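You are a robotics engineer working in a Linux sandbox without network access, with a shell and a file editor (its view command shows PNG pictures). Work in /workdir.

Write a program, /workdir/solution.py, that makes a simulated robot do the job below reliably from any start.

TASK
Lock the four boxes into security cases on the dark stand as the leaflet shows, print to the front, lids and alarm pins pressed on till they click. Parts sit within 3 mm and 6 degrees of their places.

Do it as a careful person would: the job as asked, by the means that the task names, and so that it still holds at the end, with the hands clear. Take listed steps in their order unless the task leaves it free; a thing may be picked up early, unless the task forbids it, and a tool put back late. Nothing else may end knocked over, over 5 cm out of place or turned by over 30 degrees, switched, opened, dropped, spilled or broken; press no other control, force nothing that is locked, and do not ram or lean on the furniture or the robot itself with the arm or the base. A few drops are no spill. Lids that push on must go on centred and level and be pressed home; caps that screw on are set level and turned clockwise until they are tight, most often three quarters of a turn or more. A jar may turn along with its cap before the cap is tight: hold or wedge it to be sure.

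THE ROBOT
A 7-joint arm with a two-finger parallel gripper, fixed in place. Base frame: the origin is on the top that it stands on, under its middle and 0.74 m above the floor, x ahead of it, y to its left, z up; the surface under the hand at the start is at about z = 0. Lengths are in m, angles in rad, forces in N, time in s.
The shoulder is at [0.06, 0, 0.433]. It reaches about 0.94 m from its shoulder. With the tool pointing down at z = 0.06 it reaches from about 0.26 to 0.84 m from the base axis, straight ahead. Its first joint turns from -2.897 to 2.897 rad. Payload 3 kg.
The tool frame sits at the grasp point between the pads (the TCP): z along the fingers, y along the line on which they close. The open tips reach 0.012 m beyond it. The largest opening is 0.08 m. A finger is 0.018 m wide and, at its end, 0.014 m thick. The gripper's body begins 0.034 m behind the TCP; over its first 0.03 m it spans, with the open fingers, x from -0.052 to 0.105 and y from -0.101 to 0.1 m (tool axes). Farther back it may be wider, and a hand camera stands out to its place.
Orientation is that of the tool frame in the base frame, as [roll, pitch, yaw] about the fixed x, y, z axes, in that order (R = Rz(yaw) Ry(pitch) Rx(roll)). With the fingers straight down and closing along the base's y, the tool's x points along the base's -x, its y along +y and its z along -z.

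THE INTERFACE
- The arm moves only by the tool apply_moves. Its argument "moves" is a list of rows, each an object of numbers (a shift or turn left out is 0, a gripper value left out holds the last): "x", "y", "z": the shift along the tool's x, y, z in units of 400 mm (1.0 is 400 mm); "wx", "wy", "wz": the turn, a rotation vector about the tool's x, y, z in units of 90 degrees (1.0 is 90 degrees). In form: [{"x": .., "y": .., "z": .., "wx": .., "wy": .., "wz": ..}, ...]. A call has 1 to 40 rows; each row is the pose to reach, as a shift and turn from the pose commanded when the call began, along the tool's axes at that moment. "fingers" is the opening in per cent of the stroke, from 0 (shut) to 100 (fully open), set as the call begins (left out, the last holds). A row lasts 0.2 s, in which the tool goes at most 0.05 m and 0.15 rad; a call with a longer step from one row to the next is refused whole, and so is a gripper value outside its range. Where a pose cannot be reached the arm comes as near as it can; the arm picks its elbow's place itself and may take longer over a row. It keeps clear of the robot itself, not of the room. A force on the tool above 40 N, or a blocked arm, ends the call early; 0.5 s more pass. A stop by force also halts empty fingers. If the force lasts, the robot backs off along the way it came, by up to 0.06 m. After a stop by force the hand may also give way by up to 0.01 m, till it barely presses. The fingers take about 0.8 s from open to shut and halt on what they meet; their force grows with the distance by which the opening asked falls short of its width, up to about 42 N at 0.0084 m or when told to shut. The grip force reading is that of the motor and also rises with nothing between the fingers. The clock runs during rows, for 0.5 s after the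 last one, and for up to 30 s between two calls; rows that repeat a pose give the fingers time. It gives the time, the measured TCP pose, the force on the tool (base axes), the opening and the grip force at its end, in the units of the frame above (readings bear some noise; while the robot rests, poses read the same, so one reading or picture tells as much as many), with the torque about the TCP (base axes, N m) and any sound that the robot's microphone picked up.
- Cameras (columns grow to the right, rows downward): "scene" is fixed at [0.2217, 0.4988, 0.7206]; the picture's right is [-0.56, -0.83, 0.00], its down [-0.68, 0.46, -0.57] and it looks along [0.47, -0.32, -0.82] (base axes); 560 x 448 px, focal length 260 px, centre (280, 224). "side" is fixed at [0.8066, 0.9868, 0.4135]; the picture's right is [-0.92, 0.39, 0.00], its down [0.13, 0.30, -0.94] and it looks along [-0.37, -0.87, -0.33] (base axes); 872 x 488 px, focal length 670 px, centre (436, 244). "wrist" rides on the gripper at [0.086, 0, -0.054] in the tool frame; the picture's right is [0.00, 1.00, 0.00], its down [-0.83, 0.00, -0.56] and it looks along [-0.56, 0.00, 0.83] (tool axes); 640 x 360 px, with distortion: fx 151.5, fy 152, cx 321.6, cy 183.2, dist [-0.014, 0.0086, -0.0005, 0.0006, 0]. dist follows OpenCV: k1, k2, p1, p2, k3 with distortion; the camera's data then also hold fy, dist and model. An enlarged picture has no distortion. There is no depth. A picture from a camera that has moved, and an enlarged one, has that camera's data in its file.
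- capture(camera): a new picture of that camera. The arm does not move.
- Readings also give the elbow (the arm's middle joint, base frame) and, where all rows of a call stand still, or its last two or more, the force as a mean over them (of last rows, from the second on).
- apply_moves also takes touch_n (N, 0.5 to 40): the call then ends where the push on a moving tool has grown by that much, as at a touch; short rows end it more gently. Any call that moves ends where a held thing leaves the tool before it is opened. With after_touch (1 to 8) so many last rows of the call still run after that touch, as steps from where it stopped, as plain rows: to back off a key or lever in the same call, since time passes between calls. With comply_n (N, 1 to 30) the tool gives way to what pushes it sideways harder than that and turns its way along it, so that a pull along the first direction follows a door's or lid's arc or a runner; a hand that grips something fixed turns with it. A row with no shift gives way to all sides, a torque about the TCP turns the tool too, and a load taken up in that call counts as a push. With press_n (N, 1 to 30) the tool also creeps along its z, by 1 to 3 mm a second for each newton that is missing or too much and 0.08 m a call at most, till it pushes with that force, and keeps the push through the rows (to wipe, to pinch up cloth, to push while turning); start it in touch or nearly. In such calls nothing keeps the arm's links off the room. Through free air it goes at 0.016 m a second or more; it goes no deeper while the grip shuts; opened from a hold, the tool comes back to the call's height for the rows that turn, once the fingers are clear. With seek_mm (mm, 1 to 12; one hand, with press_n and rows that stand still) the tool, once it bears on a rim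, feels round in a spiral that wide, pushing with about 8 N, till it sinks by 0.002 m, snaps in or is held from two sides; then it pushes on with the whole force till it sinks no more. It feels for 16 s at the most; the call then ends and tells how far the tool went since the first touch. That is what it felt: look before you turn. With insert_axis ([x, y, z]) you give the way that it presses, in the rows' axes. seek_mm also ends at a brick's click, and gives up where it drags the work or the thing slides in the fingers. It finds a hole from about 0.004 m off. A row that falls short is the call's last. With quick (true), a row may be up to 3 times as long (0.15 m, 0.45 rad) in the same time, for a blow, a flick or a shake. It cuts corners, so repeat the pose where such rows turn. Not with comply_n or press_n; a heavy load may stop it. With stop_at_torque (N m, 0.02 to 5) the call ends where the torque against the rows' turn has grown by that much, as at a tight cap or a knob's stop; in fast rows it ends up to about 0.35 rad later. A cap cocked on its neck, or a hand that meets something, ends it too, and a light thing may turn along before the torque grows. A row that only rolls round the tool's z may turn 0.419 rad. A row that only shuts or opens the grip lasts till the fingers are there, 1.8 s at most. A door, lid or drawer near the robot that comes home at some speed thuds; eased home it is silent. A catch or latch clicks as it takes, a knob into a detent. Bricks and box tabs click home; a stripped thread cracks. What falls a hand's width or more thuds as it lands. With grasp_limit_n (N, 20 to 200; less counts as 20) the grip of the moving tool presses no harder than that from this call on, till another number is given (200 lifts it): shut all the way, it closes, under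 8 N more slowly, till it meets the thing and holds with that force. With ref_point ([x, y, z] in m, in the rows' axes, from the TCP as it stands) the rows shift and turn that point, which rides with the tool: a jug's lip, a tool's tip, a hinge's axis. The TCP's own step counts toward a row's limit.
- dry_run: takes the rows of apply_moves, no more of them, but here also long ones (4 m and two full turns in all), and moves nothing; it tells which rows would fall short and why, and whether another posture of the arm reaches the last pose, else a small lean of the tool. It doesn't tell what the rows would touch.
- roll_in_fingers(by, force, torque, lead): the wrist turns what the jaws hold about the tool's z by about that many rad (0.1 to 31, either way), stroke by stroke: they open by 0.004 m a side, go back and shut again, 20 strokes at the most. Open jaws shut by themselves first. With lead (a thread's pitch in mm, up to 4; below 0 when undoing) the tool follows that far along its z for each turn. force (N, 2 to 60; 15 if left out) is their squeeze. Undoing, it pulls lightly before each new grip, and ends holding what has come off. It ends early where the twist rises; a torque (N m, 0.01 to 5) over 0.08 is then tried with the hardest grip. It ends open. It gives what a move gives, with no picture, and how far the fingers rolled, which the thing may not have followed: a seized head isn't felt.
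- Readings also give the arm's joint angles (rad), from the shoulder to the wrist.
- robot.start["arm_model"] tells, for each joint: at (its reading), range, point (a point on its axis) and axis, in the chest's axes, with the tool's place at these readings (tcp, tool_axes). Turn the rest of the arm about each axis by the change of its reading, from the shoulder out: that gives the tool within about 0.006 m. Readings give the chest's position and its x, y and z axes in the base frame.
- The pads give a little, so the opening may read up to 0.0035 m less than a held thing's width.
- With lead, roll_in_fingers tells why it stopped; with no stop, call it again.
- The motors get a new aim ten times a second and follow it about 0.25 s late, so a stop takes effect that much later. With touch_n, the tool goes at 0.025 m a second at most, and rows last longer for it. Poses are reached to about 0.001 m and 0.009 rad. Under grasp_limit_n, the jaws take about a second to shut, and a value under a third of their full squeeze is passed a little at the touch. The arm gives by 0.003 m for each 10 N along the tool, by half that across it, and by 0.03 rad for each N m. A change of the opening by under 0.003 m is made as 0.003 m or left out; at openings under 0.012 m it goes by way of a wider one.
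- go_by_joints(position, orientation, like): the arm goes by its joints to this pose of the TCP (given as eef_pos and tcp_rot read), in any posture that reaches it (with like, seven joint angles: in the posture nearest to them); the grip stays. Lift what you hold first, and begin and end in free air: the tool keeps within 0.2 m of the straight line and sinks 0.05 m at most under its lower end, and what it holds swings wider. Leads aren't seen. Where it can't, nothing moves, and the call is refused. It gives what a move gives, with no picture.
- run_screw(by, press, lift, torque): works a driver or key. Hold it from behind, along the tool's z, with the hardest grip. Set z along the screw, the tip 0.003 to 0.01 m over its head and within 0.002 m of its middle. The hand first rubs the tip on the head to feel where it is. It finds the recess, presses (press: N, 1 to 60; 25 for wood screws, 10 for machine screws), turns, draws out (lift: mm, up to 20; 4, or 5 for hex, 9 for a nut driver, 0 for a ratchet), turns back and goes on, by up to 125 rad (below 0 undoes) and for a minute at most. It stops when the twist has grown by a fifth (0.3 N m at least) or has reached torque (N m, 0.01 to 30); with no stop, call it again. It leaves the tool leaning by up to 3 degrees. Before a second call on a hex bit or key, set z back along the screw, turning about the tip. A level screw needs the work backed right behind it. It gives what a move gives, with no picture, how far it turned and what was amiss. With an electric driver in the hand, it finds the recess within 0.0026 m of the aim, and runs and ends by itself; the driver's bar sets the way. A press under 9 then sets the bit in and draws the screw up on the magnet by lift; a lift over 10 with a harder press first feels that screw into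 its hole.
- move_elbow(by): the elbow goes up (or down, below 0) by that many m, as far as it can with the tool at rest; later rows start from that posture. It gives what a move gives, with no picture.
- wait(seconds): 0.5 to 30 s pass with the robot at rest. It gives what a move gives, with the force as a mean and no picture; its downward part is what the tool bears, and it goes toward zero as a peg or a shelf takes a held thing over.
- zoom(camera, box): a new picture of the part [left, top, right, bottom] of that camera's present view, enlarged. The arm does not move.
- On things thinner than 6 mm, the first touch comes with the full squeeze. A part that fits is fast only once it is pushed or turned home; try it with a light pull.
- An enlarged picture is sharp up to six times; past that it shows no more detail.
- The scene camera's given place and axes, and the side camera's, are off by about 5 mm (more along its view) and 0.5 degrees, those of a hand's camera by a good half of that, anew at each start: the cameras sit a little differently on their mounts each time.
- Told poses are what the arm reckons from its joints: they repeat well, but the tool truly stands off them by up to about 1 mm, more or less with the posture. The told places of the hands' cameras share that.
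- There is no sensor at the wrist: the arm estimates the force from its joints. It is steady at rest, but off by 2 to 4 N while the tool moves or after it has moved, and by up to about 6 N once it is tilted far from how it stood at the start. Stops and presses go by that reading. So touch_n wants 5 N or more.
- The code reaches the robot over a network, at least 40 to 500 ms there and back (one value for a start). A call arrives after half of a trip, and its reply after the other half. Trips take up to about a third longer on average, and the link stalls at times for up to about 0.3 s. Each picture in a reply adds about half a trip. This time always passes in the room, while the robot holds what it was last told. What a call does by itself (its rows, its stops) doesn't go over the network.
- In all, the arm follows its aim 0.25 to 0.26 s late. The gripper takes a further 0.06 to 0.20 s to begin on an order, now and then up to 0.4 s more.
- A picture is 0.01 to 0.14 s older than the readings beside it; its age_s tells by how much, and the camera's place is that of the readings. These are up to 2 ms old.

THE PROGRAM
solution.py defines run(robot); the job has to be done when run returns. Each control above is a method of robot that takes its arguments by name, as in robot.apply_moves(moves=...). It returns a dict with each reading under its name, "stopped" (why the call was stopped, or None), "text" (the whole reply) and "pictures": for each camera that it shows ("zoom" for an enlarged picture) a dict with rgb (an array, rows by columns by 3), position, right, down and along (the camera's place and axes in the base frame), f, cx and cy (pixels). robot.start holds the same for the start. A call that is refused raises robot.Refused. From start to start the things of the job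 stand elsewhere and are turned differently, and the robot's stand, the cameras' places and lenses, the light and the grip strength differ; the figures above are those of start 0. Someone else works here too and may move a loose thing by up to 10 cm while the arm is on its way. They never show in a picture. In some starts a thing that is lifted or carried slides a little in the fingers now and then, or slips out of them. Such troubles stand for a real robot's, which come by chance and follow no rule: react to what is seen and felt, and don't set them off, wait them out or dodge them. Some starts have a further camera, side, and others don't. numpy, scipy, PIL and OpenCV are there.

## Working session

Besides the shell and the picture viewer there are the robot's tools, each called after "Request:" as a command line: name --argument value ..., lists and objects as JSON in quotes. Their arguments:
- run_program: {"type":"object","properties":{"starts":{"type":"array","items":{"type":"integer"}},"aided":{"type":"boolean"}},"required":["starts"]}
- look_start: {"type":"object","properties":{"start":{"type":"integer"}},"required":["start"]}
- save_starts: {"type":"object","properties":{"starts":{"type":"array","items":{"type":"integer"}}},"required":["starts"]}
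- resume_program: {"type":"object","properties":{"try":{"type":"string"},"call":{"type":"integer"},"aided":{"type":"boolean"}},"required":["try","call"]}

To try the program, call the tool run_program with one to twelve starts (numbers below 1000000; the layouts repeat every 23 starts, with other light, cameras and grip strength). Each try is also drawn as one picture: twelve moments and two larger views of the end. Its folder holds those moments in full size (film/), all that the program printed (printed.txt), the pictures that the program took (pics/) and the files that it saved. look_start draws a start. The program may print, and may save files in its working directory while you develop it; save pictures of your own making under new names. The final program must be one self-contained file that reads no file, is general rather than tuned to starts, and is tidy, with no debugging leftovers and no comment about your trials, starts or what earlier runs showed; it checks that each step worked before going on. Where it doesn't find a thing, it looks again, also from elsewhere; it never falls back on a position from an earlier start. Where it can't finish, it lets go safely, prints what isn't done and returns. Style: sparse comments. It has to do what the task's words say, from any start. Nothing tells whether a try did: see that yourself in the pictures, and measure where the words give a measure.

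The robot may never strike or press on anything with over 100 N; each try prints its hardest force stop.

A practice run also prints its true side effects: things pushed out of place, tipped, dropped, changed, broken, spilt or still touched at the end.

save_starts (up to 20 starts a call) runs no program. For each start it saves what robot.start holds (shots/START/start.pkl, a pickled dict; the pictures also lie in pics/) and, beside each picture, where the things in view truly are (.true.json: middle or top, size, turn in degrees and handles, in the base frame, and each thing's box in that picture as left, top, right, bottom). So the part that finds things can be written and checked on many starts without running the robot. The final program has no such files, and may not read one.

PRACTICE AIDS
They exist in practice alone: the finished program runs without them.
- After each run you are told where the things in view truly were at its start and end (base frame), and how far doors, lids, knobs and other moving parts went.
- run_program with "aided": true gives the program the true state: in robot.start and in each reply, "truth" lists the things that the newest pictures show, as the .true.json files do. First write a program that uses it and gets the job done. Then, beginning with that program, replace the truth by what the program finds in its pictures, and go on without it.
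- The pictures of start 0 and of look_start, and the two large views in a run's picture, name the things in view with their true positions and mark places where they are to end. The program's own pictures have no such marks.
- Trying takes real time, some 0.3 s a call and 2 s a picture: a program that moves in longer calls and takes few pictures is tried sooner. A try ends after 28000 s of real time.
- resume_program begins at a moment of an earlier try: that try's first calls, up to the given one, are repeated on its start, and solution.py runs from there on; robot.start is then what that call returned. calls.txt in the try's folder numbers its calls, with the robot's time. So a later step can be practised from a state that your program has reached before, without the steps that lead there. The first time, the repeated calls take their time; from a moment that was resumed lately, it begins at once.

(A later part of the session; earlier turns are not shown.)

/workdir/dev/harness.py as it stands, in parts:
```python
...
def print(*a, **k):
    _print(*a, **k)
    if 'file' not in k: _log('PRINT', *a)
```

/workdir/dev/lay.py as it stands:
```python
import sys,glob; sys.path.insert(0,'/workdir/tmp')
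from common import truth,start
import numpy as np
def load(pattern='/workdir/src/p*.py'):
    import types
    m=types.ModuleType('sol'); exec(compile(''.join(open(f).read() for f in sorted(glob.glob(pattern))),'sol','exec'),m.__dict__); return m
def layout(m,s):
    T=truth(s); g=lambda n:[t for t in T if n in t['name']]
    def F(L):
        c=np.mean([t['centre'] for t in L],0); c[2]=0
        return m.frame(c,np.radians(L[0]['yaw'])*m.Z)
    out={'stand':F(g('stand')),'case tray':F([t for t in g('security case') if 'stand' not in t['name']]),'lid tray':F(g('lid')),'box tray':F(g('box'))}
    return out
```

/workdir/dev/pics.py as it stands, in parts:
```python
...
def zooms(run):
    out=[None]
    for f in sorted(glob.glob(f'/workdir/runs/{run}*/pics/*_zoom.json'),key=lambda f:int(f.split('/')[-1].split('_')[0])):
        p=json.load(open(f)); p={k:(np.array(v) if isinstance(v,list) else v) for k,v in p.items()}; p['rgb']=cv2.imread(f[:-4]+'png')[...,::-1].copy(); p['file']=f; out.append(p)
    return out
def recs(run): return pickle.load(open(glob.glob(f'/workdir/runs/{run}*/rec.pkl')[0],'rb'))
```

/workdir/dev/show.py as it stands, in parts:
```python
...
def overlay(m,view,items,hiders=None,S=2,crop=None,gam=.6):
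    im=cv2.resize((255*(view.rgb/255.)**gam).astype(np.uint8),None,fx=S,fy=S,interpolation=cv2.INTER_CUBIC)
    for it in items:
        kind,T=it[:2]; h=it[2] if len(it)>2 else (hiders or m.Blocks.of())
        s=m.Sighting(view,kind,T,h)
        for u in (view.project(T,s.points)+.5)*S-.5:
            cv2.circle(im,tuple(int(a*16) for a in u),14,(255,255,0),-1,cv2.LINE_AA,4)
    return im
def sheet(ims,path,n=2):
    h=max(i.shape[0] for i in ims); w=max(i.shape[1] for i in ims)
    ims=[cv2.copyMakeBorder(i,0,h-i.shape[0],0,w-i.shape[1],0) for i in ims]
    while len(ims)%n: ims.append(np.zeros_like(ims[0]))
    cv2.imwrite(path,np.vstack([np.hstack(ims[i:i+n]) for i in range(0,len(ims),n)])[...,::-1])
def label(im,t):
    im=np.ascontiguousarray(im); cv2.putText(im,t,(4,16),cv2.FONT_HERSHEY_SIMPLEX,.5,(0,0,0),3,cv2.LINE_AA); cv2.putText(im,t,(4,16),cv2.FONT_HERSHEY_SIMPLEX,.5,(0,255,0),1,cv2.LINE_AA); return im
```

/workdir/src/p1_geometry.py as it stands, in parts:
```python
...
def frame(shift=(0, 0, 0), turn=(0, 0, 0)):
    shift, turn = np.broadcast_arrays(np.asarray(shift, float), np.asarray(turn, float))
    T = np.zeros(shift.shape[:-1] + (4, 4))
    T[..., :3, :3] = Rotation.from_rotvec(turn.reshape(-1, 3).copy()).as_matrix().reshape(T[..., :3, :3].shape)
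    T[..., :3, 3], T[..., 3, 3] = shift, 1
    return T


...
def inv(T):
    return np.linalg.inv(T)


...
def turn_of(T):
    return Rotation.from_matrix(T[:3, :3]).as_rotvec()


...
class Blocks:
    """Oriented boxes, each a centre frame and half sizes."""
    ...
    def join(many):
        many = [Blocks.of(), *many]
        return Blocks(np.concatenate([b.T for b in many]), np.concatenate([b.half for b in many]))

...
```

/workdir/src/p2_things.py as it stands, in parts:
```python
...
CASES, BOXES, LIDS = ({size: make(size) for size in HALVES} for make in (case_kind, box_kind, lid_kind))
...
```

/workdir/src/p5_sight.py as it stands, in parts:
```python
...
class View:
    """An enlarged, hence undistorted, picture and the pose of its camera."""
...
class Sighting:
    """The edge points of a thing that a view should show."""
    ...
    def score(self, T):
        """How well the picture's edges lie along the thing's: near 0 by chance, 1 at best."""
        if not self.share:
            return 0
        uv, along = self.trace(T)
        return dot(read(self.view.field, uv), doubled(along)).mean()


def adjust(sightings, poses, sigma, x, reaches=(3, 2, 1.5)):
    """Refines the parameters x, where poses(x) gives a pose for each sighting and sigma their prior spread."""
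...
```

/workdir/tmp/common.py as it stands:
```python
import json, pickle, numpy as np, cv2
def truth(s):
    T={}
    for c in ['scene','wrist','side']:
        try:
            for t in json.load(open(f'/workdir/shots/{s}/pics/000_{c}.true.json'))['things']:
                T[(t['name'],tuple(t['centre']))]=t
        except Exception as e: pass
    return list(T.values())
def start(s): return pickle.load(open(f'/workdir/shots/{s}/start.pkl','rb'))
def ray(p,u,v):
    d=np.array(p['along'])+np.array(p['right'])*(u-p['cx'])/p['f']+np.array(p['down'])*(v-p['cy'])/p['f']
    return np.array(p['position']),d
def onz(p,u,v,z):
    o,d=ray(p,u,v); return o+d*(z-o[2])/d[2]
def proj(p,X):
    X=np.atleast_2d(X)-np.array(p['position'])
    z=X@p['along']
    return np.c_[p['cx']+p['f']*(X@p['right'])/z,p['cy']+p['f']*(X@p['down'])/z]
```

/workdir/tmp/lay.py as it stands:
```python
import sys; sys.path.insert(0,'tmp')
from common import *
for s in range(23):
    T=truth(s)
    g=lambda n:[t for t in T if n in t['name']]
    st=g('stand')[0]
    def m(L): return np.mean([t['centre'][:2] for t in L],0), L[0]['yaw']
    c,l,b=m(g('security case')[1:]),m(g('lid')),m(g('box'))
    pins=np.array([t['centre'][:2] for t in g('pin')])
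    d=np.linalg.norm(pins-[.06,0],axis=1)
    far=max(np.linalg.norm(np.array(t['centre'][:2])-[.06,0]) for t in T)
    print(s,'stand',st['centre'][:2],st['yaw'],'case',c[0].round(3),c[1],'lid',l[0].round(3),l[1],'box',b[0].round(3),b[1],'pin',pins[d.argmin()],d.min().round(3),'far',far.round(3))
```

View /workdir/runs/008_start1/film.png

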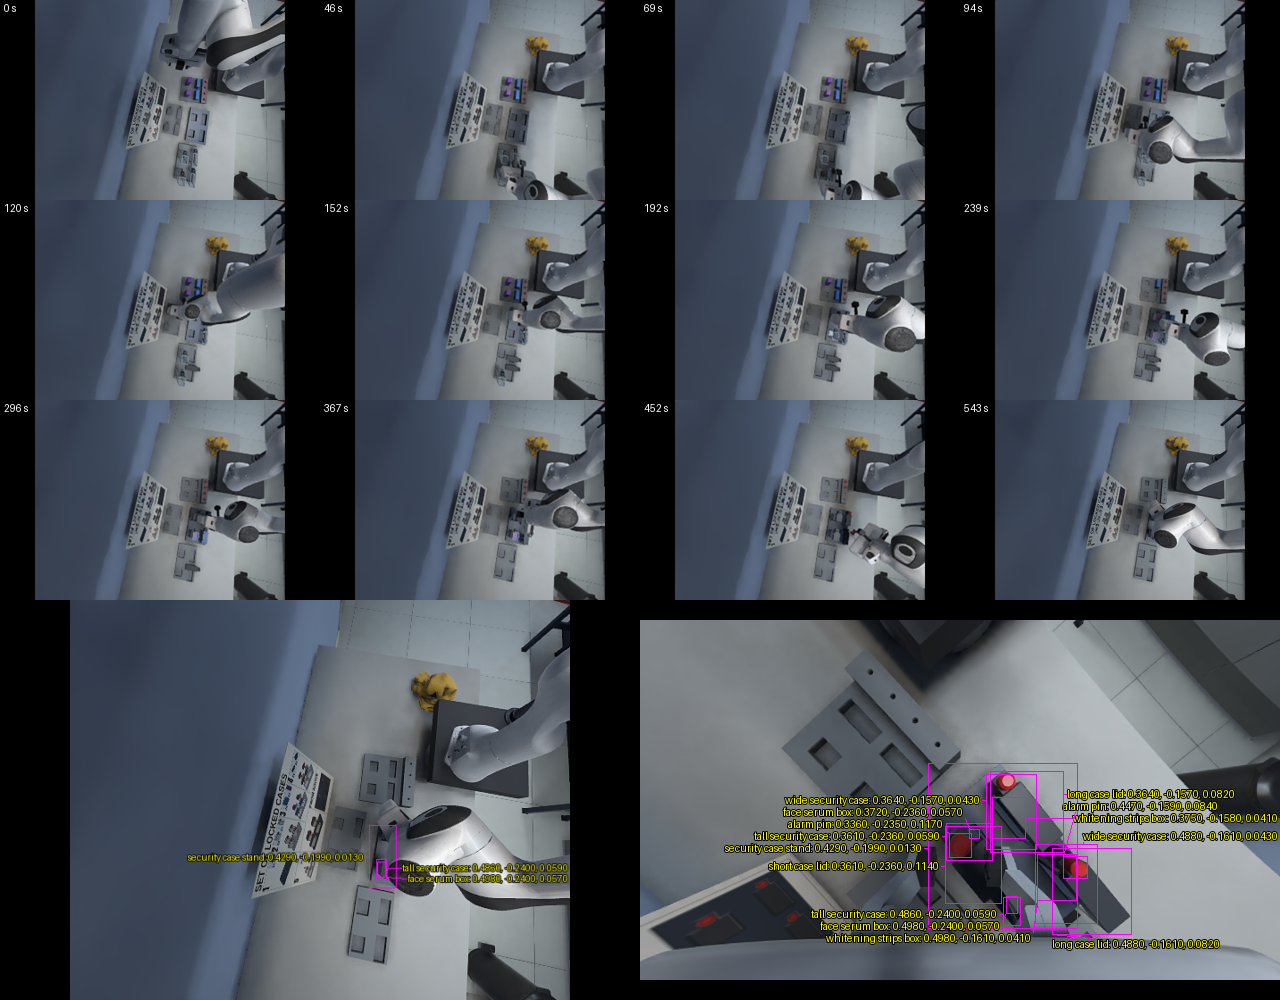

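```bash
cd /workdir; echo 13; grep -v 'see\[None' runs/008_start13/log.txt | awk '/^== adv/{exit} 1' | grep -v ' 0\.[0-5][0-9] \[' | cut -c1-130 | tail -32; echo 9; tail -16 runs/008_start9/log.txt | cut -c1-140; echo 2; grep -B7 -A1 'met something' runs/008_start2/log.txt | cut -c1-140 | head -20
```

```text
13
  #1 t1 n2 z332.4   [ 0.   0.   0.1 -0.  -0.   0. ] F [-0.  0. -0.] w79.9
  #2 t22 swing [327.  49. 321.] [ 0.2 -0.5 -0.   2.9  0.   1.1  0.1] dq 0.01 w79.9
  see[1] box tray 0.76 [-1.4  0.3 -1.7  0.6 -1.9 -0.1] f210 [ 301.2 -101.2   -1.7] -135.0
  #4 t27 swing [506.  98. 274.] [ 0.8  0.1 -0.7  2.4  0.3  1.   0.5] dq 0.05 w79.9
  see[2] stand 0.88 [ 0.2 -0.  -1.1 -1.8 -1.9 18. ] f321 [446.4 149.6  -1.1] -134.0
  see[3] fingers 0.86 [ 1.4 -0.5 -0.4  0.1 -0.  -0.1] f406 [504.5  98.5 275.3] -28.5
  see[4] stand 0.88 [-0.1  0.1 -1.  -5.3 -5.2  0.7] f446 [446.5 149.6  -1. ] -133.9
review 
  see[5] stand 0.89 [-0.  -0.1 -1.7 -2.9 -0.2 17.6] f392 [448.9 150.5  -1.7] -134.0
  see[8] box tray 0.79 [ 3.  -0.8 -1.8 -2.9  0.4  1.4] f314 [302.5 -98.7  -1.8] -134.9
  see[8] wide box 0.91 [-1.8 -0.   0.1 -0.  -0.1 -0.9] f314 [310.8 -33.8   4.1] -135.0
  see[8] wide box 0.95 [-2.3 -0.3 -0.   0.  -0.   3.7] f314 [ 240.3 -104.1    4. ] -134.7
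  see[8] tall box 0.74 [-1.8 -0.4 -0.1  0.  -0.1  0.1] f314 [367.1 -90.1   3.9] -134.9
  see[8] tall box 0.86 [-2.3 -0.6 -0.1  0.  -0.1  1.7] f314 [ 296.7 -160.4    3.9] -134.8
  see[8] pin 0.90 [-0.9  0.2 -0.1 -0.  -0.   0. ] f314 [282.   29.   36.9] -134.9
  see[8] pin 0.87 [-0.9  0.2 -0.1 -0.  -0.   0. ] f314 [246.6  -6.4  36.9] -134.9
  see[8] pin 0.84 [-1.  -0.  -0.1 -0.   0.   0. ] f314 [211.2 -41.6  36.9] -134.9
  see[8] pin 0.81 [-0.9 -0.1 -0.1 -0.   0.   0. ] f314 [175.7 -77.   36.9] -134.9
  see[9] case tray 0.80 [-3.  -0.6 -1.8 -2.5 -1.2 -1.1] f417 [676.2 323.1  -1.8] -135.1
  see[9] wide case 0.77 [ 1.5  0.2 -0.5  0.3 -0.6  0.7] f417 [699.  402.1   3.5] -135.0
  see[9] wide case 0.87 [ 0.9  0.2 -0.4 -0.3 -0.3 -0.9] f417 [611.  314.3   3.6] -135.1
  see[9] tall case 0.80 [ 1.8 -0.1 -0.6 -0.1 -0.3  1.8] f417 [755.1 345.5   3.4] -135.0
  see[9] tall case 0.82 [ 1.1 -0.  -0.6 -0.4 -0.2  0.1] f417 [667.2 257.7   3.4] -135.1
  see[10] lid tray 0.74 [ -1.4  -0.8  -1.   -5.1  -2.6 -18.8] f590 [554.2   3.8  -1. ] -131.1
  see[10] wide lid 0.82 [ 0.1 -0.2  0.   0.1  0.  -0.3] f590 [572.1  85.5  12. ] -131.1
  see[10] wide lid 0.82 [-0.6 -0.1 -0.1  0.1  0.1  1.7] f590 [490.5  -8.2  11.9] -131.0
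  see[10] tall lid 0.80 [-0.  -0.8 -0.2  0.   0.   0.5] f590 [632.   33.5  11.8] -131.0
  see[10] tall lid 0.75 [-1.2 -0.7 -0.1  0.1 -0.1  1.2] f590 [550.7 -59.9  11.9] -131.0
  (review cpu 2.8)
correction [ 0.1  0.9  1.1 -1.2  4.4  2.6]
9
  see[39] wide box 0.87 [ 2.5  2.3 -0.6 -0.4 -0.1  2.2] f520 [ 132.8 -213.6    3.4] -135.1
  #168 t341 n3 z81.4 o37  [-0.  -0.4  0.4  2.3 -0.6 -0.2] F [ 1. -0. -2.] w36.5
  #169 t343 n5 z61.4   [ 0.2 -0.3  0.3  0.9 -2.  -0.4] F [ 0.  0. -1.] w36.5 9
  #170 t344 n1 z61.4 o0  [ 0.2 -0.2  0.3  0.9 -2.  -2.4] F [ 0. -0. -0.] w23.6
put 
  #171 t349 n5 z139.4   [ 0.3 -0.1  0.7  2.1 -3.6 -1.4] F [ 2. -1. -2.] w23.6
  #172 t352 swing [491. 146. 251.] [-0.9  0.4  0.8  2.4 -2.1 -0.2  0.7] dq 0.14 w23.6
  #173 t354 swing [294.  41. 157.] [-0.6  0.2  0.4  2.9 -2.1 -0.   1.2] dq 0.06 w23.6
  see[40] wide box 0.83 [-3.5  0.2  2.2 -1.9  0.4 -2.7] f290 [311.2  53.5  96.5] -143.3
  see[40] stand 0.61 [ 1.4 -1.1 -0.3 -0.3 -0.3  1. ] f290 [274.8 -22.   -0.3] -143.7
  see[40] wide case 0.73 [ 1.2 -0.3 -0.5  0.3  0.7  5. ] f290 [305.9  51.1   7.4] -143.1
  #175 t356 n2 z141.4   [ 0.1 -0.3  0.4  0.1  3.4 -1.9] F [ 0. -0.  1.] w23.6
  #176 EXTRA stopped in row 4: the force on the tool changed by as much as was asked; the commanded pose now lies on the row's line, as far 
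  #176 t358 n4 z133.4  FAIL [ 0.2  0.1  2.2 -1.1  5.  -1.9] F [-1. -0. -0.] w23.6 8
PRINT it does not go in
PRINT TROUBLE still holding
2
  #240 t363 n2 z147.8   [-0.3 -0.2 -0.2 -0.6 -1.7 -0.3] F [-1. -3. -0.] w46.3
  #241 t365 swing [ 483. -434.  142.] [-0.8  0.6 -0.   2.   0.   0.5 -0.8] dq 0.01 w46.3
  #242 t366 n4 z86.3 o52  [-0.3 -0.7  0.6  1.7 -2.   1.9] F [ 1. -3.  0.] w52.4
  see[60] tall lid 0.76 [-0.5  0.8 -1.9 -0.1 -1.   3.4] f549 [ 483.2 -434.4   10.4] -179.1
  #244 t368 n3 z44.4 o52  [-0.2 -0.1  0.3 -0.6 -3.  -1.5] F [-3. -1.  2.] w52.4
  #245 EXTRA stopped in row 5: the force on the tool changed by as much as was asked; the commanded pose now lies on the row's line, as far 
  #245 t369 n5 z24.4  FAIL [ 0.3 -0.5  9.7 -3.6  0.9 -1.5] F [-2. -1.  1.] w52.4 9
PRINT the fingers met something at the tall lid
  #246 t371 n1 z34.1 o56  [ 0.  0.  0.  2.  0. -0.] F [-2. -1.  1.] w56.3
--
== advance after call 255
pick tall lid cost 0.02 tcp [-0.  0. 14.] x [ 1. -0.  0.]
  #256 t386 swing [ 359. -436.   66.] [-1.   0.7 -0.   2.2  0.   0.3 -1. ] dq 0.01 w56.3
  see[68] tall lid 0.75 [ 0.5 -0.5 -1.4 -0.3 -1.2  2.7] f496 [ 358.7 -434.9   10.2] -179.2
  #258 t388 n2 z44.2 o52  [-0.5 -0.4  0.4 -2.  -0.6 -5.2] F [ 1. -3.  1.] w52.4
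  #259 EXTRA stopped in row 3: the force on the tool changed by as much as was asked; the commanded pose now lies on the row's line, as far 
  #259 t389 n4 z24.2  FAIL [ 0.1  0.2 14.4 -4.  -0.7 -5.1] F [ 1. -4.  2.] w52.4 9
PRINT the fingers met something at the tall lid
  #260 t390 n1 z38.6 o56  [0. 0. 0. 2. 0. 0.] F [ 1. -4.  2.] w56.3
```

```bash
cd /workdir; grep leaflet runs/008_start2/log.txt | awk '$3>0.55' | cut -c1-120 | head -12; echo; grep leaflet runs/008_start13/log.txt | awk '$3>0.45'| cut -c1-120 | head -12; grep '^pick' runs/008_start9/log.txt | tail -1;  cd dev; python3 - <<'EOF'
from lay import *; from pics import *; from show import *
m=load(); Zs=zooms('008_start9'); R=recs('008_start9'); ims=[]
for i,k in ((40,'R'),(40,'T')):
    r=[r for r in R if r['index']==i][0]; v=m.View(Zs[i],r['correction'])
    im=overlay(m,v,[(m.BOXES['wide'],r[k],m.Blocks(*r['hiders']))],S=3); ims.append(label(im[:,600:1300].copy(),k))
sheet(ims,'/workdir/tmp/a.png',2)
EOF
```

```text
  see[None] leaflet 0.98 [ -0.1  -2.7   0.2   0.7  -0.3 -28.5] f220 [475.9 157.3   0.2] -1.6
  see[None] leaflet 0.87 [ 0.4 -8.2  0.6  2.   0.6 48.7] f220 [419.7 159.8   0.6] -2.2
  see[None] leaflet 0.94 [  0.    0.5  -0.   -0.1  -0.6 -57.3] f220 [548.  156.5  -0. ] 1.7
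  see[6] leaflet 0.75 [  2.    3.9   1.    0.1   1.6 -80.3] f351 [473.6 169.4   1. ] 0.4
  see[62] leaflet 0.62 [  1.3   6.7   1.1   0.1   1.3 -61.7] f355 [454.3 172.2   1.1] 1.5
  see[63] leaflet 0.95 [-0.  -2.4 -0.5 -0.  -0.2  7.7] f253 [526.2 293.8  -0.5] 0.4
  see[70] leaflet 0.95 [-0.1 -1.  -0.2  0.   0.1 -3.4] f405 [526.1 292.8  -0.2] -0.2
  see[70] leaflet 0.90 [-0.6 -2.  -0.4  0.1 -1.6 62.6] f405 [497.5 295.8  -0.4] -1.4

  see[None] leaflet 0.60 [  0.8   0.9  -0.1   0.6  -0.1 -31.9] f218 [315.7 125.2  -0.1] 53.2
  see[None] leaflet 0.64 [ -0.2  -9.6   0.7   2.4  -0.2 -18.3] f218 [446.7 257.1   0.7] 44.0
pick wide box cost 1.43 tcp [18.  0. 58.] x [ 0.99 -0.   -0.12]
```

View /workdir/tmp/a.png

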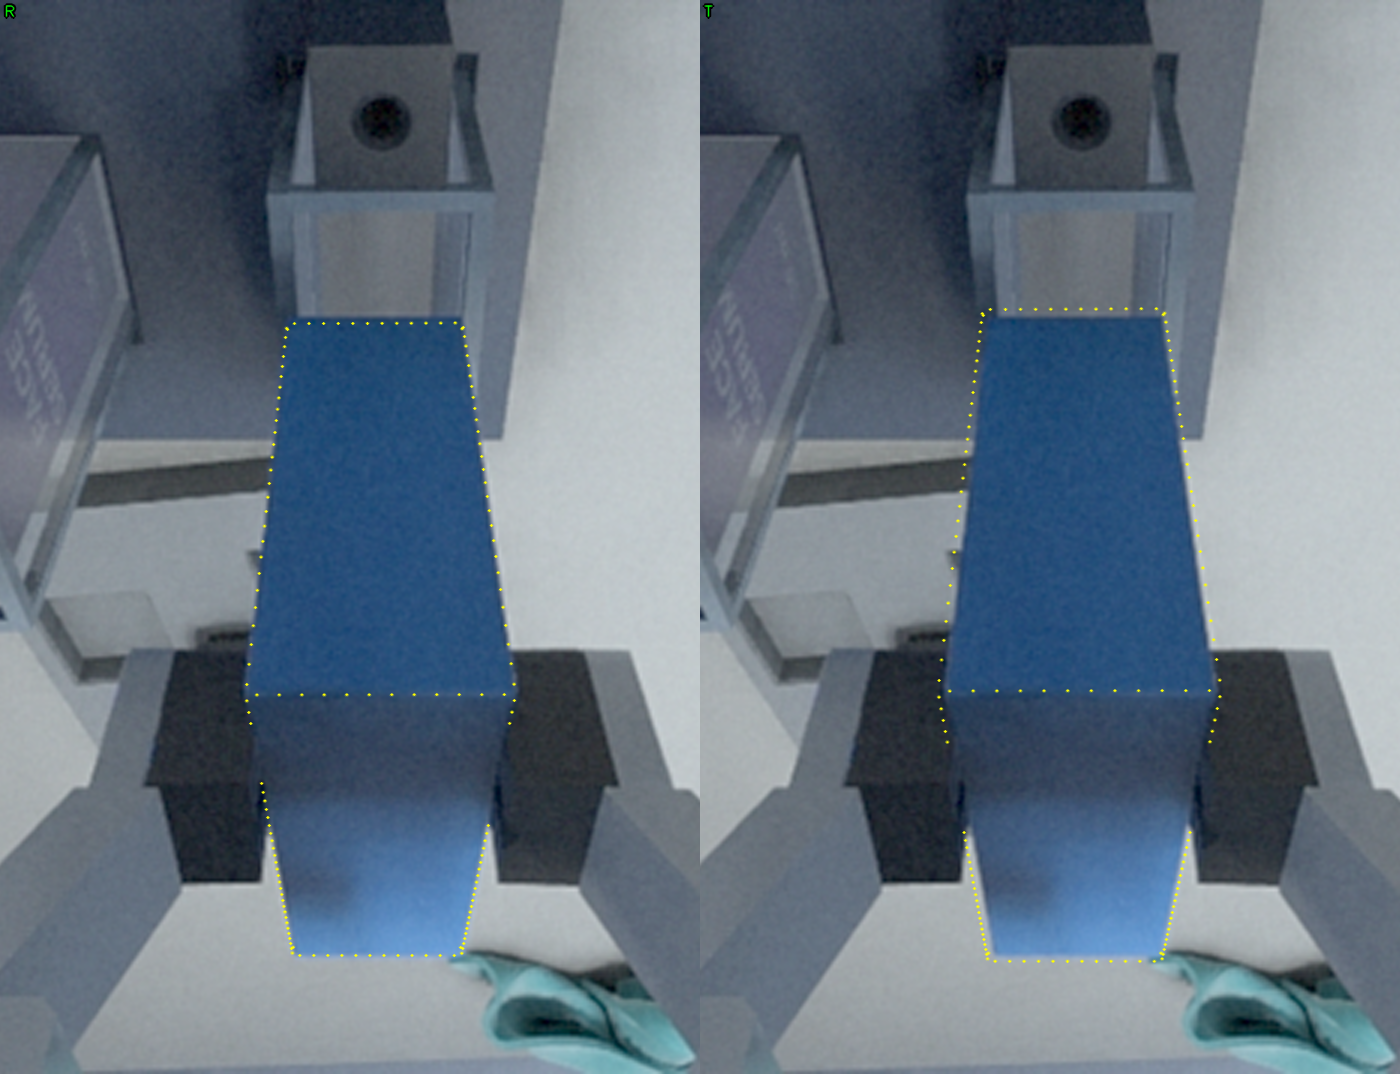

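```bash
cd /workdir/dev; python3 - <<'EOF'
from lay import *
import collections
for s in range(23):
    T=truth(s); d=collections.OrderedDict()
    for t in T: d.setdefault(t['name'],tuple((np.array(t['size'])*1e3).round(1)))
    print(s,' '.join(f"{k.split()[0][:5]}{k.split()[-1][:3]}:{'x'.join(str(int(a)) for a in v)}" for k,v in d.items()))
EOF
cd ..; for r in runs/00[678]*; do echo $r $(grep ' o0 ' $r/log.txt | sed 's/.* w//' | tr '\n' ' '); done
```

```text
0 secursta:260x150x26 tallcas:72x40x102 facebox:41x31x89 widecas:104x34x70 whitebox:73x25x57 shortlid:72x40x21 alarmpin:19x19x47 longlid:104x34x21
1 secursta:260x150x26 tallcas:72x40x102 facebox:41x31x89 widecas:104x34x70 whitebox:73x25x57 shortlid:72x40x21 alarmpin:19x19x47 longlid:104x34x21
2 secursta:260x150x26 tallcas:72x40x102 facebox:41x31x89 widecas:104x34x70 whitebox:73x25x57 shortlid:72x40x21 alarmpin:19x19x47 longlid:104x34x21
3 secursta:260x150x26 tallcas:72x40x102 facebox:41x31x89 widecas:104x34x70 whitebox:73x25x57 shortlid:72x40x21 alarmpin:19x19x47 longlid:104x34x21
4 secursta:260x150x26 tallcas:72x40x102 facebox:41x31x89 widecas:104x34x70 whitebox:73x25x57 shortlid:72x40x21 alarmpin:19x19x47 longlid:104x34x21
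5 secursta:260x150x26 tallcas:72x40x102 facebox:41x31x89 widecas:104x34x70 whitebox:73x25x57 shortlid:72x40x21 alarmpin:19x19x47 longlid:104x34x21
6 secursta:260x150x26 tallcas:72x40x102 facebox:41x31x89 widecas:104x34x70 whitebox:73x25x57 shortlid:72x40x21 alarmpin:19x19x47 longlid:104x34x21
7 secursta:260x150x26 tallcas:72x40x102 facebox:41x31x89 widecas:104x34x70 whitebox:73x25x57 shortlid:72x40x21 alarmpin:19x19x47 longlid:104x34x21
8 secursta:260x150x26 tallcas:72x40x102 facebox:41x31x89 widecas:104x34x70 whitebox:73x25x57 shortlid:72x40x21 alarmpin:19x19x47 longlid:104x34x21
9 secursta:260x150x26 tallcas:72x40x102 facebox:41x31x89 widecas:104x34x70 whitebox:73x25x57 shortlid:72x40x21 alarmpin:19x19x47 longlid:104x34x21
10 secursta:260x150x26 tallcas:72x40x102 facebox:41x31x89 widecas:104x34x70 whitebox:73x25x57 shortlid:72x40x21 alarmpin:19x19x47 longlid:104x34x21
11 secursta:260x150x26 tallcas:72x40x102 facebox:41x31x89 widecas:104x34x70 whitebox:73x25x57 shortlid:72x40x21 alarmpin:19x19x47 longlid:104x34x21
12 secursta:260x150x26 tallcas:72x40x102 facebox:41x31x89 widecas:104x34x70 whitebox:73x25x57 shortlid:72x40x21 alarmpin:19x19x47 longlid:104x34x21
13 secursta:260x150x26 tallcas:72x40x102 facebox:41x31x89 widecas:104x34x70 whitebox:73x25x57 shortlid:72x40x21 alarmpin:19x19x47 longlid:104x34x21
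14 secursta:260x150x26 tallcas:72x40x102 facebox:41x31x89 widecas:104x34x70 whitebox:73x25x57 shortlid:72x40x21 alarmpin:19x19x47 longlid:104x34x21
15 secursta:260x150x26 tallcas:72x40x102 facebox:41x31x89 widecas:104x34x70 whitebox:73x25x57 shortlid:72x40x21 alarmpin:19x19x47 longlid:104x34x21
16 secursta:260x150x26 tallcas:72x40x102 facebox:41x31x89 widecas:104x34x70 whitebox:73x25x57 shortlid:72x40x21 alarmpin:19x19x47 longlid:104x34x21
17 secursta:260x150x26 tallcas:72x40x102 facebox:41x31x89 widecas:104x34x70 whitebox:73x25x57 shortlid:72x40x21 alarmpin:19x19x47 longlid:104x34x21
18 secursta:260x150x26 tallcas:72x40x102 facebox:41x31x89 widecas:104x34x70 whitebox:73x25x57 shortlid:72x40x21 alarmpin:19x19x47 longlid:104x34x21
19 secursta:260x150x26 tallcas:72x40x102 facebox:41x31x89 widecas:104x34x70 whitebox:73x25x57 shortlid:72x40x21 alarmpin:19x19x47 longlid:104x34x21
20 secursta:260x150x26 tallcas:72x40x102 facebox:41x31x89 widecas:104x34x70 whitebox:73x25x57 shortlid:72x40x21 alarmpin:19x19x47 longlid:104x34x21
21 secursta:260x150x26 tallcas:72x40x102 facebox:41x31x89 widecas:104x34x70 whitebox:73x25x57 shortlid:72x40x21 alarmpin:19x19x47 longlid:104x34x21
22 secursta:260x150x26 tallcas:72x40x102 facebox:41x31x89 widecas:104x34x70 whitebox:73x25x57 shortlid:72x40x21 alarmpin:19x19x47 longlid:104x34x21
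runs/006_start0 33.3 33.0 39.5 39.5 30.5 30.5 0.0
runs/007_start0 33.3
runs/007_start1 33.2 33.5 33.2 33.2 39.7 39.7 40.5 30.5 23.8 23.8 33.2
runs/007_start7
runs/008_start1 33.5 33.2 33.2 33.2 39.7 39.4 30.5 30.5 23.8 23.8 33.2 33.2 71.6 71.6 17.3 17.5 17.5 17.5
runs/008_start13
runs/008_start2 33.5 33.5 33.6 33.3 33.2 39.6 39.6 40.5 40.5 30.7 23.8 23.8 33.3 33.3
runs/008_start3 33.6 33.9 33.6 33.6
runs/008_start7 33.5 33.5
runs/008_start9 33.4 33.4 33.1 33.1 39.5 39.5 40.3 40.7 23.6 23.6
```

```bash
cd /workdir; for s in 9 2 3; do echo == $s; grep 'correction\|fingers 0' runs/008_start$s/log.txt | cut -c1-100; awk '/^pick/{p=$0} /^put/{f=1} f&&/see\[/{print substr($0,1,75), "|", substr(p,20,60); f=0}' runs/008_start$s/log.txt; done; grep -h 'fx\|"f"' runs/008_start9/pics/*_zoom.json | head -0; python3 -c "
import json;print(json.load(open('/workdir/shots/9/pics/000_wrist.json')))"
```

```text
== 9
  see[5] fingers 0.87 [ 3.6  2.1 -4.7  0.1 -0.  -0. ] f406 [ 392.1 -110.4  365. ] -31.3
correction [-1.5  0.7  5.7  3.5 -4.6  3. ]
  see[13] wide case 0.65 [-0.1  0.1  0.6 -2.3  8.1  1.6] f247 [205.2 -22.3  |  1.06 tcp [-24.   0.  69.] x [ 0.66 -0.    0.75]
  see[16] wide case 0.61 [-0.6 -0.2  0.  -0.6  4.2 -3.9] f211 [307.4  50.9  |  0.93 tcp [-32.  -0.  72.] x [0.93 0.   0.36]
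  see[19] wide lid 0.66 [-0.1 -0.4  0.4 -0.3 -2.9  3.6] f253 [500.1 179.4   | 0.09 tcp [-0.  0. 14.] x [ 1. -0.  0.] ASIDE
  see[22] wide lid 0.60 [-0.2  0.2  1.  -1.2 -0.6  1.6] f270 [456.9 138.7   | 0.25 tcp [ 8. -0. 14.] x [ 1. -0.  0.] ASIDE
  see[25] tall case 0.68 [-0.1  0.3 -0.7  0.9  4.8  0.5] f275 [253.9 -87.7  |  0.73 tcp [-8.  0. 98.] x [ 1.  0. -0.]
  see[28] tall case 0.56 [ 0.7  0.2 -0.1 -0.4  2.4  1.3] f293 [353.5 -13.8  |  0.19 tcp [ -8.   0. 100.] x [0.97 0.   0.24]
  see[31] tall box 0.80 [-0.2  0.   0.4  3.1  1.1  1.1] f394 [353.7 -12.8 1 | 0.75 tcp [-0. -0. 91.] x [ 0.   -0.93  0.36]
  see[34] tall box 0.74 [-0.6 -0.2  0.6 -0.8  4.5  1.1] f485 [254.3 -86.  1 | 0.99 tcp [ 0.  7. 92.] x [ 0.   -0.82  0.57]
  see[37] wide box 0.78 [-0.8 -0.3  1.3  0.2  4.1  0.1] f285 [206.2 -21.7 1 | 2.05 tcp [-18.   0.  58.] x [-0.99 -0.   -0.12]
  see[40] wide box 0.83 [-3.5  0.2  2.2 -1.9  0.4 -2.7] f290 [311.2  53.5   | 1.43 tcp [18.  0. 58.] x [ 0.99 -0.   -0.12]
== 2
  see[3] fingers 0.96 [-0.6 -3.6 -5.3  0.  -0.  -0. ] f407 [ 439.4 -251.5  279.2] 89.6
correction [ 3.6 -3.6  4.  -1.2 -0.3 -0.3]
  see[11] wide case 0.68 [  0.6  -0.1   0.9   0.4 -54.    1.3] f211 [ 347.3 |  0.91 tcp [-32.   0.  72.] x [ 0.93 -0.    0.36]
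  see[14] stand 0.87 [ 1.2 -0.3 -1.9  5.8 -5.2 13.9] f437 [ 404.6 -211.5    |  1.05 tcp [ 0.  0. 73.] x [1. 0. 0.]
  see[21] wide case 0.85 [   3.4    0.    -5.3    3.  -150.8    3.3] f254 [ |  1.12 tcp [ 0.  0. 73.] x [ 1. -0.  0.]
  see[24] wide lid 0.74 [-0.5  0.4  1.  -0.2 -8.1  1.7] f254 [ 714.6 -205.  | 0.04 tcp [ 0.  0. 14.] x [ 1.  0. -0.] ASIDE
  see[27] wide lid 0.67 [-0.  -0.   5.   1.3 16.3 -4.2] f273 [ 659.1 -211.4 | 0.14 tcp [ 8.  0. 15.] x [ 0.99  0.   -0.12] ASIDE
  see[30] tall case 0.81 [-0.5  0.1  0.   3.7 -4.2  2.3] f288 [ 360.1 -261. |  0.02 tcp [ 0.  0. 98.] x [1. 0. 0.]
  see[33] tall case 0.83 [-0.1  0.2 -0.1 -0.4  0.9 -0. ] f280 [ 482.7 -237. |  0.01 tcp [-0.  0. 98.] x [ 1.  0. -0.]
  see[36] stand 0.76 [-2.   0.1 -1.6  4.3 -5.2 13.1] f404 [ 404.4 -211.7    | 0.29 tcp [ 0.  0. 91.] x [ 0.   -0.97  0.24]
  see[43] tall box 0.84 [-0.2  0.2  0.8  2.  -3.8 -1.3] f364 [ 357.4 -262.9 | 0.29 tcp [ 0.  0. 91.] x [ 0.   -0.97  0.24]
  see[46] tall box 0.84 [-2.  -0.2  0.8  7.2 -0.3 -5.5] f302 [ 483.  -239.1 | 0.06 tcp [-0.  0. 89.] x [ 1. -0. -0.]
  see[49] wide box 0.88 [-0.8  0.2  1.9  2.5 -9.2 -0.5] f314 [ 345.5 -184.  | 0.33 tcp [-9.  0. 59.] x [ 0.93 -0.    0.36]
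  see[52] wide box 0.87 [-2.   0.2  2.2  0.8 -9.5 -1.5] f292 [ 469.4 -159.1 | 0.70 tcp [ 0. -0. 58.] x [ 0.99 -0.    0.12]
  see[55] wide lid 0.72 [ 0.1  0.   0.3  1.  -1.4 -2.6] f255 [ 345.1 -181.6 | 0.06 tcp [ 0.  0. 15.] x [0.99 0.   0.12]
  see[58] wide lid 0.70 [ 0.4  0.4  0.4 -0.3 -0.6 -0.6] f254 [ 466.7 -159.5 | 0.02 tcp [ 0.  0. 14.] x [ 1. -0. -0.]
== 3
  see[8] fingers 0.91 [-2.3  1.8 -2.4  0.  -0.   0. ] f407 [464.5 233.  260.8] 120.2
correction [-1.9 -2.9  0.5  4.1  0.6 -0.5]
  see[17] stand 0.92 [ 0.7 -2.6 -0.5 -3.2 -1.3 34.9] f408 [491.6 168.3  -0. |  0.93 tcp [-32.   0.  72.] x [ 0.93 -0.    0.36]
  see[36] wide case 0.62 [   3.7   -0.3   -6.7   -1.8 -122.    -5.1] f219 [ |  0.79 tcp [-24.   0.  72.] x [ 0.93 -0.    0.36]
  see[39] wide case 0.79 [-0.  -0.4 -0.7  4.3 -9.7 -2.2] f272 [512.2 245.8  |  1.16 tcp [16.  0. 73.] x [ 1. -0. -0.]
  see[42] stand 0.69 [ 1.  -1.7 -0.7 -3.   1.3 33.8] f407 [491.4 167.9  -0. | 0.04 tcp [-0. -0. 14.] x [ 1. -0. -0.] ASIDE
{'position': [0.3871, 0.1066, 0.3904], 'right': [0.0006, 1.0, -0.0004], 'down': [0.8264, -0.0003, 0.5631], 'along': [0.5631, -0.0006, -0.8264], 'f': 151.5, 'cx': 321.6, 'cy': 183.2, 'fy': 152.0, 'dist': [-0.014, 0.0086, -0.0005, 0.0006, 0], 'model': 'radial', 'age_s': 0.031}
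```

```bash
cd /workdir/dev; cat > dims.py <<'EOF'
from lay import *; from pics import *
m=load(); np.set_printoptions(suppress=True,precision=2,linewidth=150)
for size in ('wide','tall'):
  k=m.BOXES[size]; base=k.hull.half[0]
  for run in ('007_start1','008_start1','008_start2','008_start9'):
    Zs=zooms(run); R=[r for r in recs(run) if r['kind']==k.name and r['index']]
    for a,b in zip(R,R[1:]):
        if b['pivot'] is None: continue
        # a: look before the pick, b: in the hand.  one pose error, common inset
        va,vb=(m.View(Zs[r['index']],r['correction']) for r in (a,b))
        S=[m.Sighting(va,k,a['R'],m.Blocks(*a['hiders'])),m.Sighting(vb,k,b['R'],m.Blocks(*b['hiders']))]
        def poses(x):
            D=np.eye(4); sc=1+x[6:9]/base; D[:3,:3]=np.diag(sc); D[2,3]=0
            E=m.frame(x[:3],x[3:6])
            return [a['R']@E@D, b['T']@E@m.frame(x[9]*m.inv(b['T'])[:3,:3]@b['pivot'][:3,1])@D]
        x=m.adjust(S,poses,np.array([.002,.002,.0007,.005,.005,.01,.001,.001,.001,.0005]),np.zeros(10),(5,3,2,1.5,1.5))
        print(size,run,b['index'],'pose',x[:3]*1e3,'half change',x[6:9]*1e3,[round(s.score(T),2) for s,T in zip(S,poses(x))])
EOF
python3 dims.py
```

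```text
wide 007_start1 37 pose [ 0.25  0.06 -0.49] half change [-0.26  0.11 -0.4 ] [np.float64(0.94), np.float64(0.77)]
wide 007_start1 40 pose [-0.2   0.09 -0.13] half change [-0.16 -0.11 -0.14] [np.float64(0.89), np.float64(0.85)]
wide 008_start2 49 pose [ 0.01 -0.02 -0.24] half change [-0.26  0.16 -0.55] [np.float64(0.92), np.float64(0.79)]
wide 008_start2 52 pose [-0.14  0.03 -0.33] half change [-0.16  0.08 -0.37] [np.float64(0.94), np.float64(0.69)]
wide 008_start9 37 pose [ 0.65  0.09 -0.83] half change [ 0.09  0.11 -0.15] [np.float64(0.88), np.float64(0.73)]
wide 008_start9 40 pose [-1.24 -0.01  0.08] half change [ 0.01  0.16 -0.5 ] [np.float64(0.86), np.float64(0.64)]
tall 007_start1 31 pose [ 0.09 -0.07  0.43] half change [-0.08  0.01 -0.2 ] [np.float64(0.9), np.float64(0.78)]
tall 007_start1 34 pose [-0.3   0.03 -0.42] half change [-0.02  0.16 -0.29] [np.float64(0.89), np.float64(0.82)]
tall 008_start2 43 pose [ 0.07  0.12 -0.07] half change [ 0.03 -0.03 -0.03] [np.float64(0.92), np.float64(0.79)]
tall 008_start2 46 pose [ 0.05  0.34 -0.05] half change [-0.44 -0.25  0.21] [np.float64(0.91), np.float64(0.79)]
tall 008_start9 31 pose [ 0.01  0.09 -0.34] half change [ 0.13  0.05 -0.19] [np.float64(0.86), np.float64(0.78)]
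tall 008_start9 34 pose [-0.02 -0.13 -0.22] half change [ 0.08 -0.11  0.11] [np.float64(0.79), np.float64(0.72)]
```

```bash
cd /workdir/dev; cat > dims.py <<'EOF'
from lay import *; from pics import *
m=load(); np.set_printoptions(suppress=True,precision=2,linewidth=150)
for size in ('wide','tall'):
  k=m.BOXES[size]; base=k.hull.half[0]
  for run in ('007_start1','008_start1','008_start2','008_start9'):
    Zs=zooms(run); R=[r for r in recs(run) if r['kind']==k.name and r['index']]
    for b in R:
        if b['pivot'] is None: continue
        vb=m.View(Zs[b['index']],b['correction']); P=b['pivot']
        S=[m.Sighting(vb,k,b['R'],m.Blocks(*b['hiders']))]
        D=m.inv(P)@b['R']@m.inv(b['T'])@P; x0=np.r_[D[:3,3],m.turn_of(D),0]; ax=np.abs((m.inv(b['T'])@P)[:3,1]).round()
        def poses(x):
            D=np.eye(4); D[:3,:3]=np.diag(1+ax*x[6]/base)
            return [P@m.frame(x[:3],x[3:6])@m.inv(P)@b['T']@D]
        x=m.adjust(S,poses,np.array([.004,.0005,.004,.005,.05,.005,.001]),x0,(3,2,1.5,1.5,1.5))
        print(size,run,b['index'],'before',x0[:3]*1e3,round(b['score'],2),'pose',x[:6]*1e3,'half change',x[6:]*1e3,[round(float(s.score(T)),2) for s,T in zip(S,poses(x))])
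EOF
python3 dims.py
```

```text
wide 007_start1 37 before [-0.71 -0.33  1.54] 0.8 pose [-0.81 -0.44  1.45  3.33 12.46 -5.02] half change [-0.29] [0.85]
wide 007_start1 40 before [-1.01 -0.27  0.71] 0.86 pose [-0.81 -0.35  0.46  0.52  3.46 -0.73] half change [-0.21] [0.86]
wide 008_start2 49 before [-0.79  0.17  1.85] 0.88 pose [-0.14  0.37  1.5   2.82 -6.15 -0.77] half change [-0.32] [0.87]
wide 008_start2 52 before [-2.04  0.23  2.22] 0.87 pose [-0.99  0.33  1.42  0.1   1.14 -2.12] half change [-0.29] [0.85]
wide 008_start9 37 before [-0.81 -0.32  1.32] 0.78 pose [-0.69 -0.35  1.22 -0.53  3.69 -0.18] half change [-0.06] [0.76]
wide 008_start9 40 before [-3.48  0.2   2.2 ] 0.83 pose [-2.19  0.22  1.25 -0.99  6.57 -2.76] half change [-0.28] [0.83]
tall 007_start1 31 before [-0.93 -0.4   0.4 ] 0.8 pose [-0.77 -0.43  0.3   0.81  3.43 -0.73] half change [-0.06] [0.81]
tall 007_start1 34 before [-0.69 -0.3   0.76] 0.81 pose [-0.93 -0.36  0.94  0.65  9.59 -1.68] half change [0.09] [0.82]
tall 008_start2 43 before [-0.21  0.17  0.79] 0.84 pose [-0.34  0.16  0.87  2.16 -3.44 -1.03] half change [0.06] [0.84]
tall 008_start2 46 before [-2.   -0.23  0.75] 0.84 pose [-2.06 -0.3   0.79  6.3  -0.16 -4.08] half change [0.02] [0.84]
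tall 008_start9 31 before [-0.21  0.04  0.35] 0.8 pose [-0.26  0.05  0.38  2.82  1.22  0.88] half change [0.03] [0.79]
tall 008_start9 34 before [-0.64 -0.15  0.62] 0.74 pose [-0.52 -0.05  0.37  3.91  5.36 -1.32] half change [0.02] [0.73]
```

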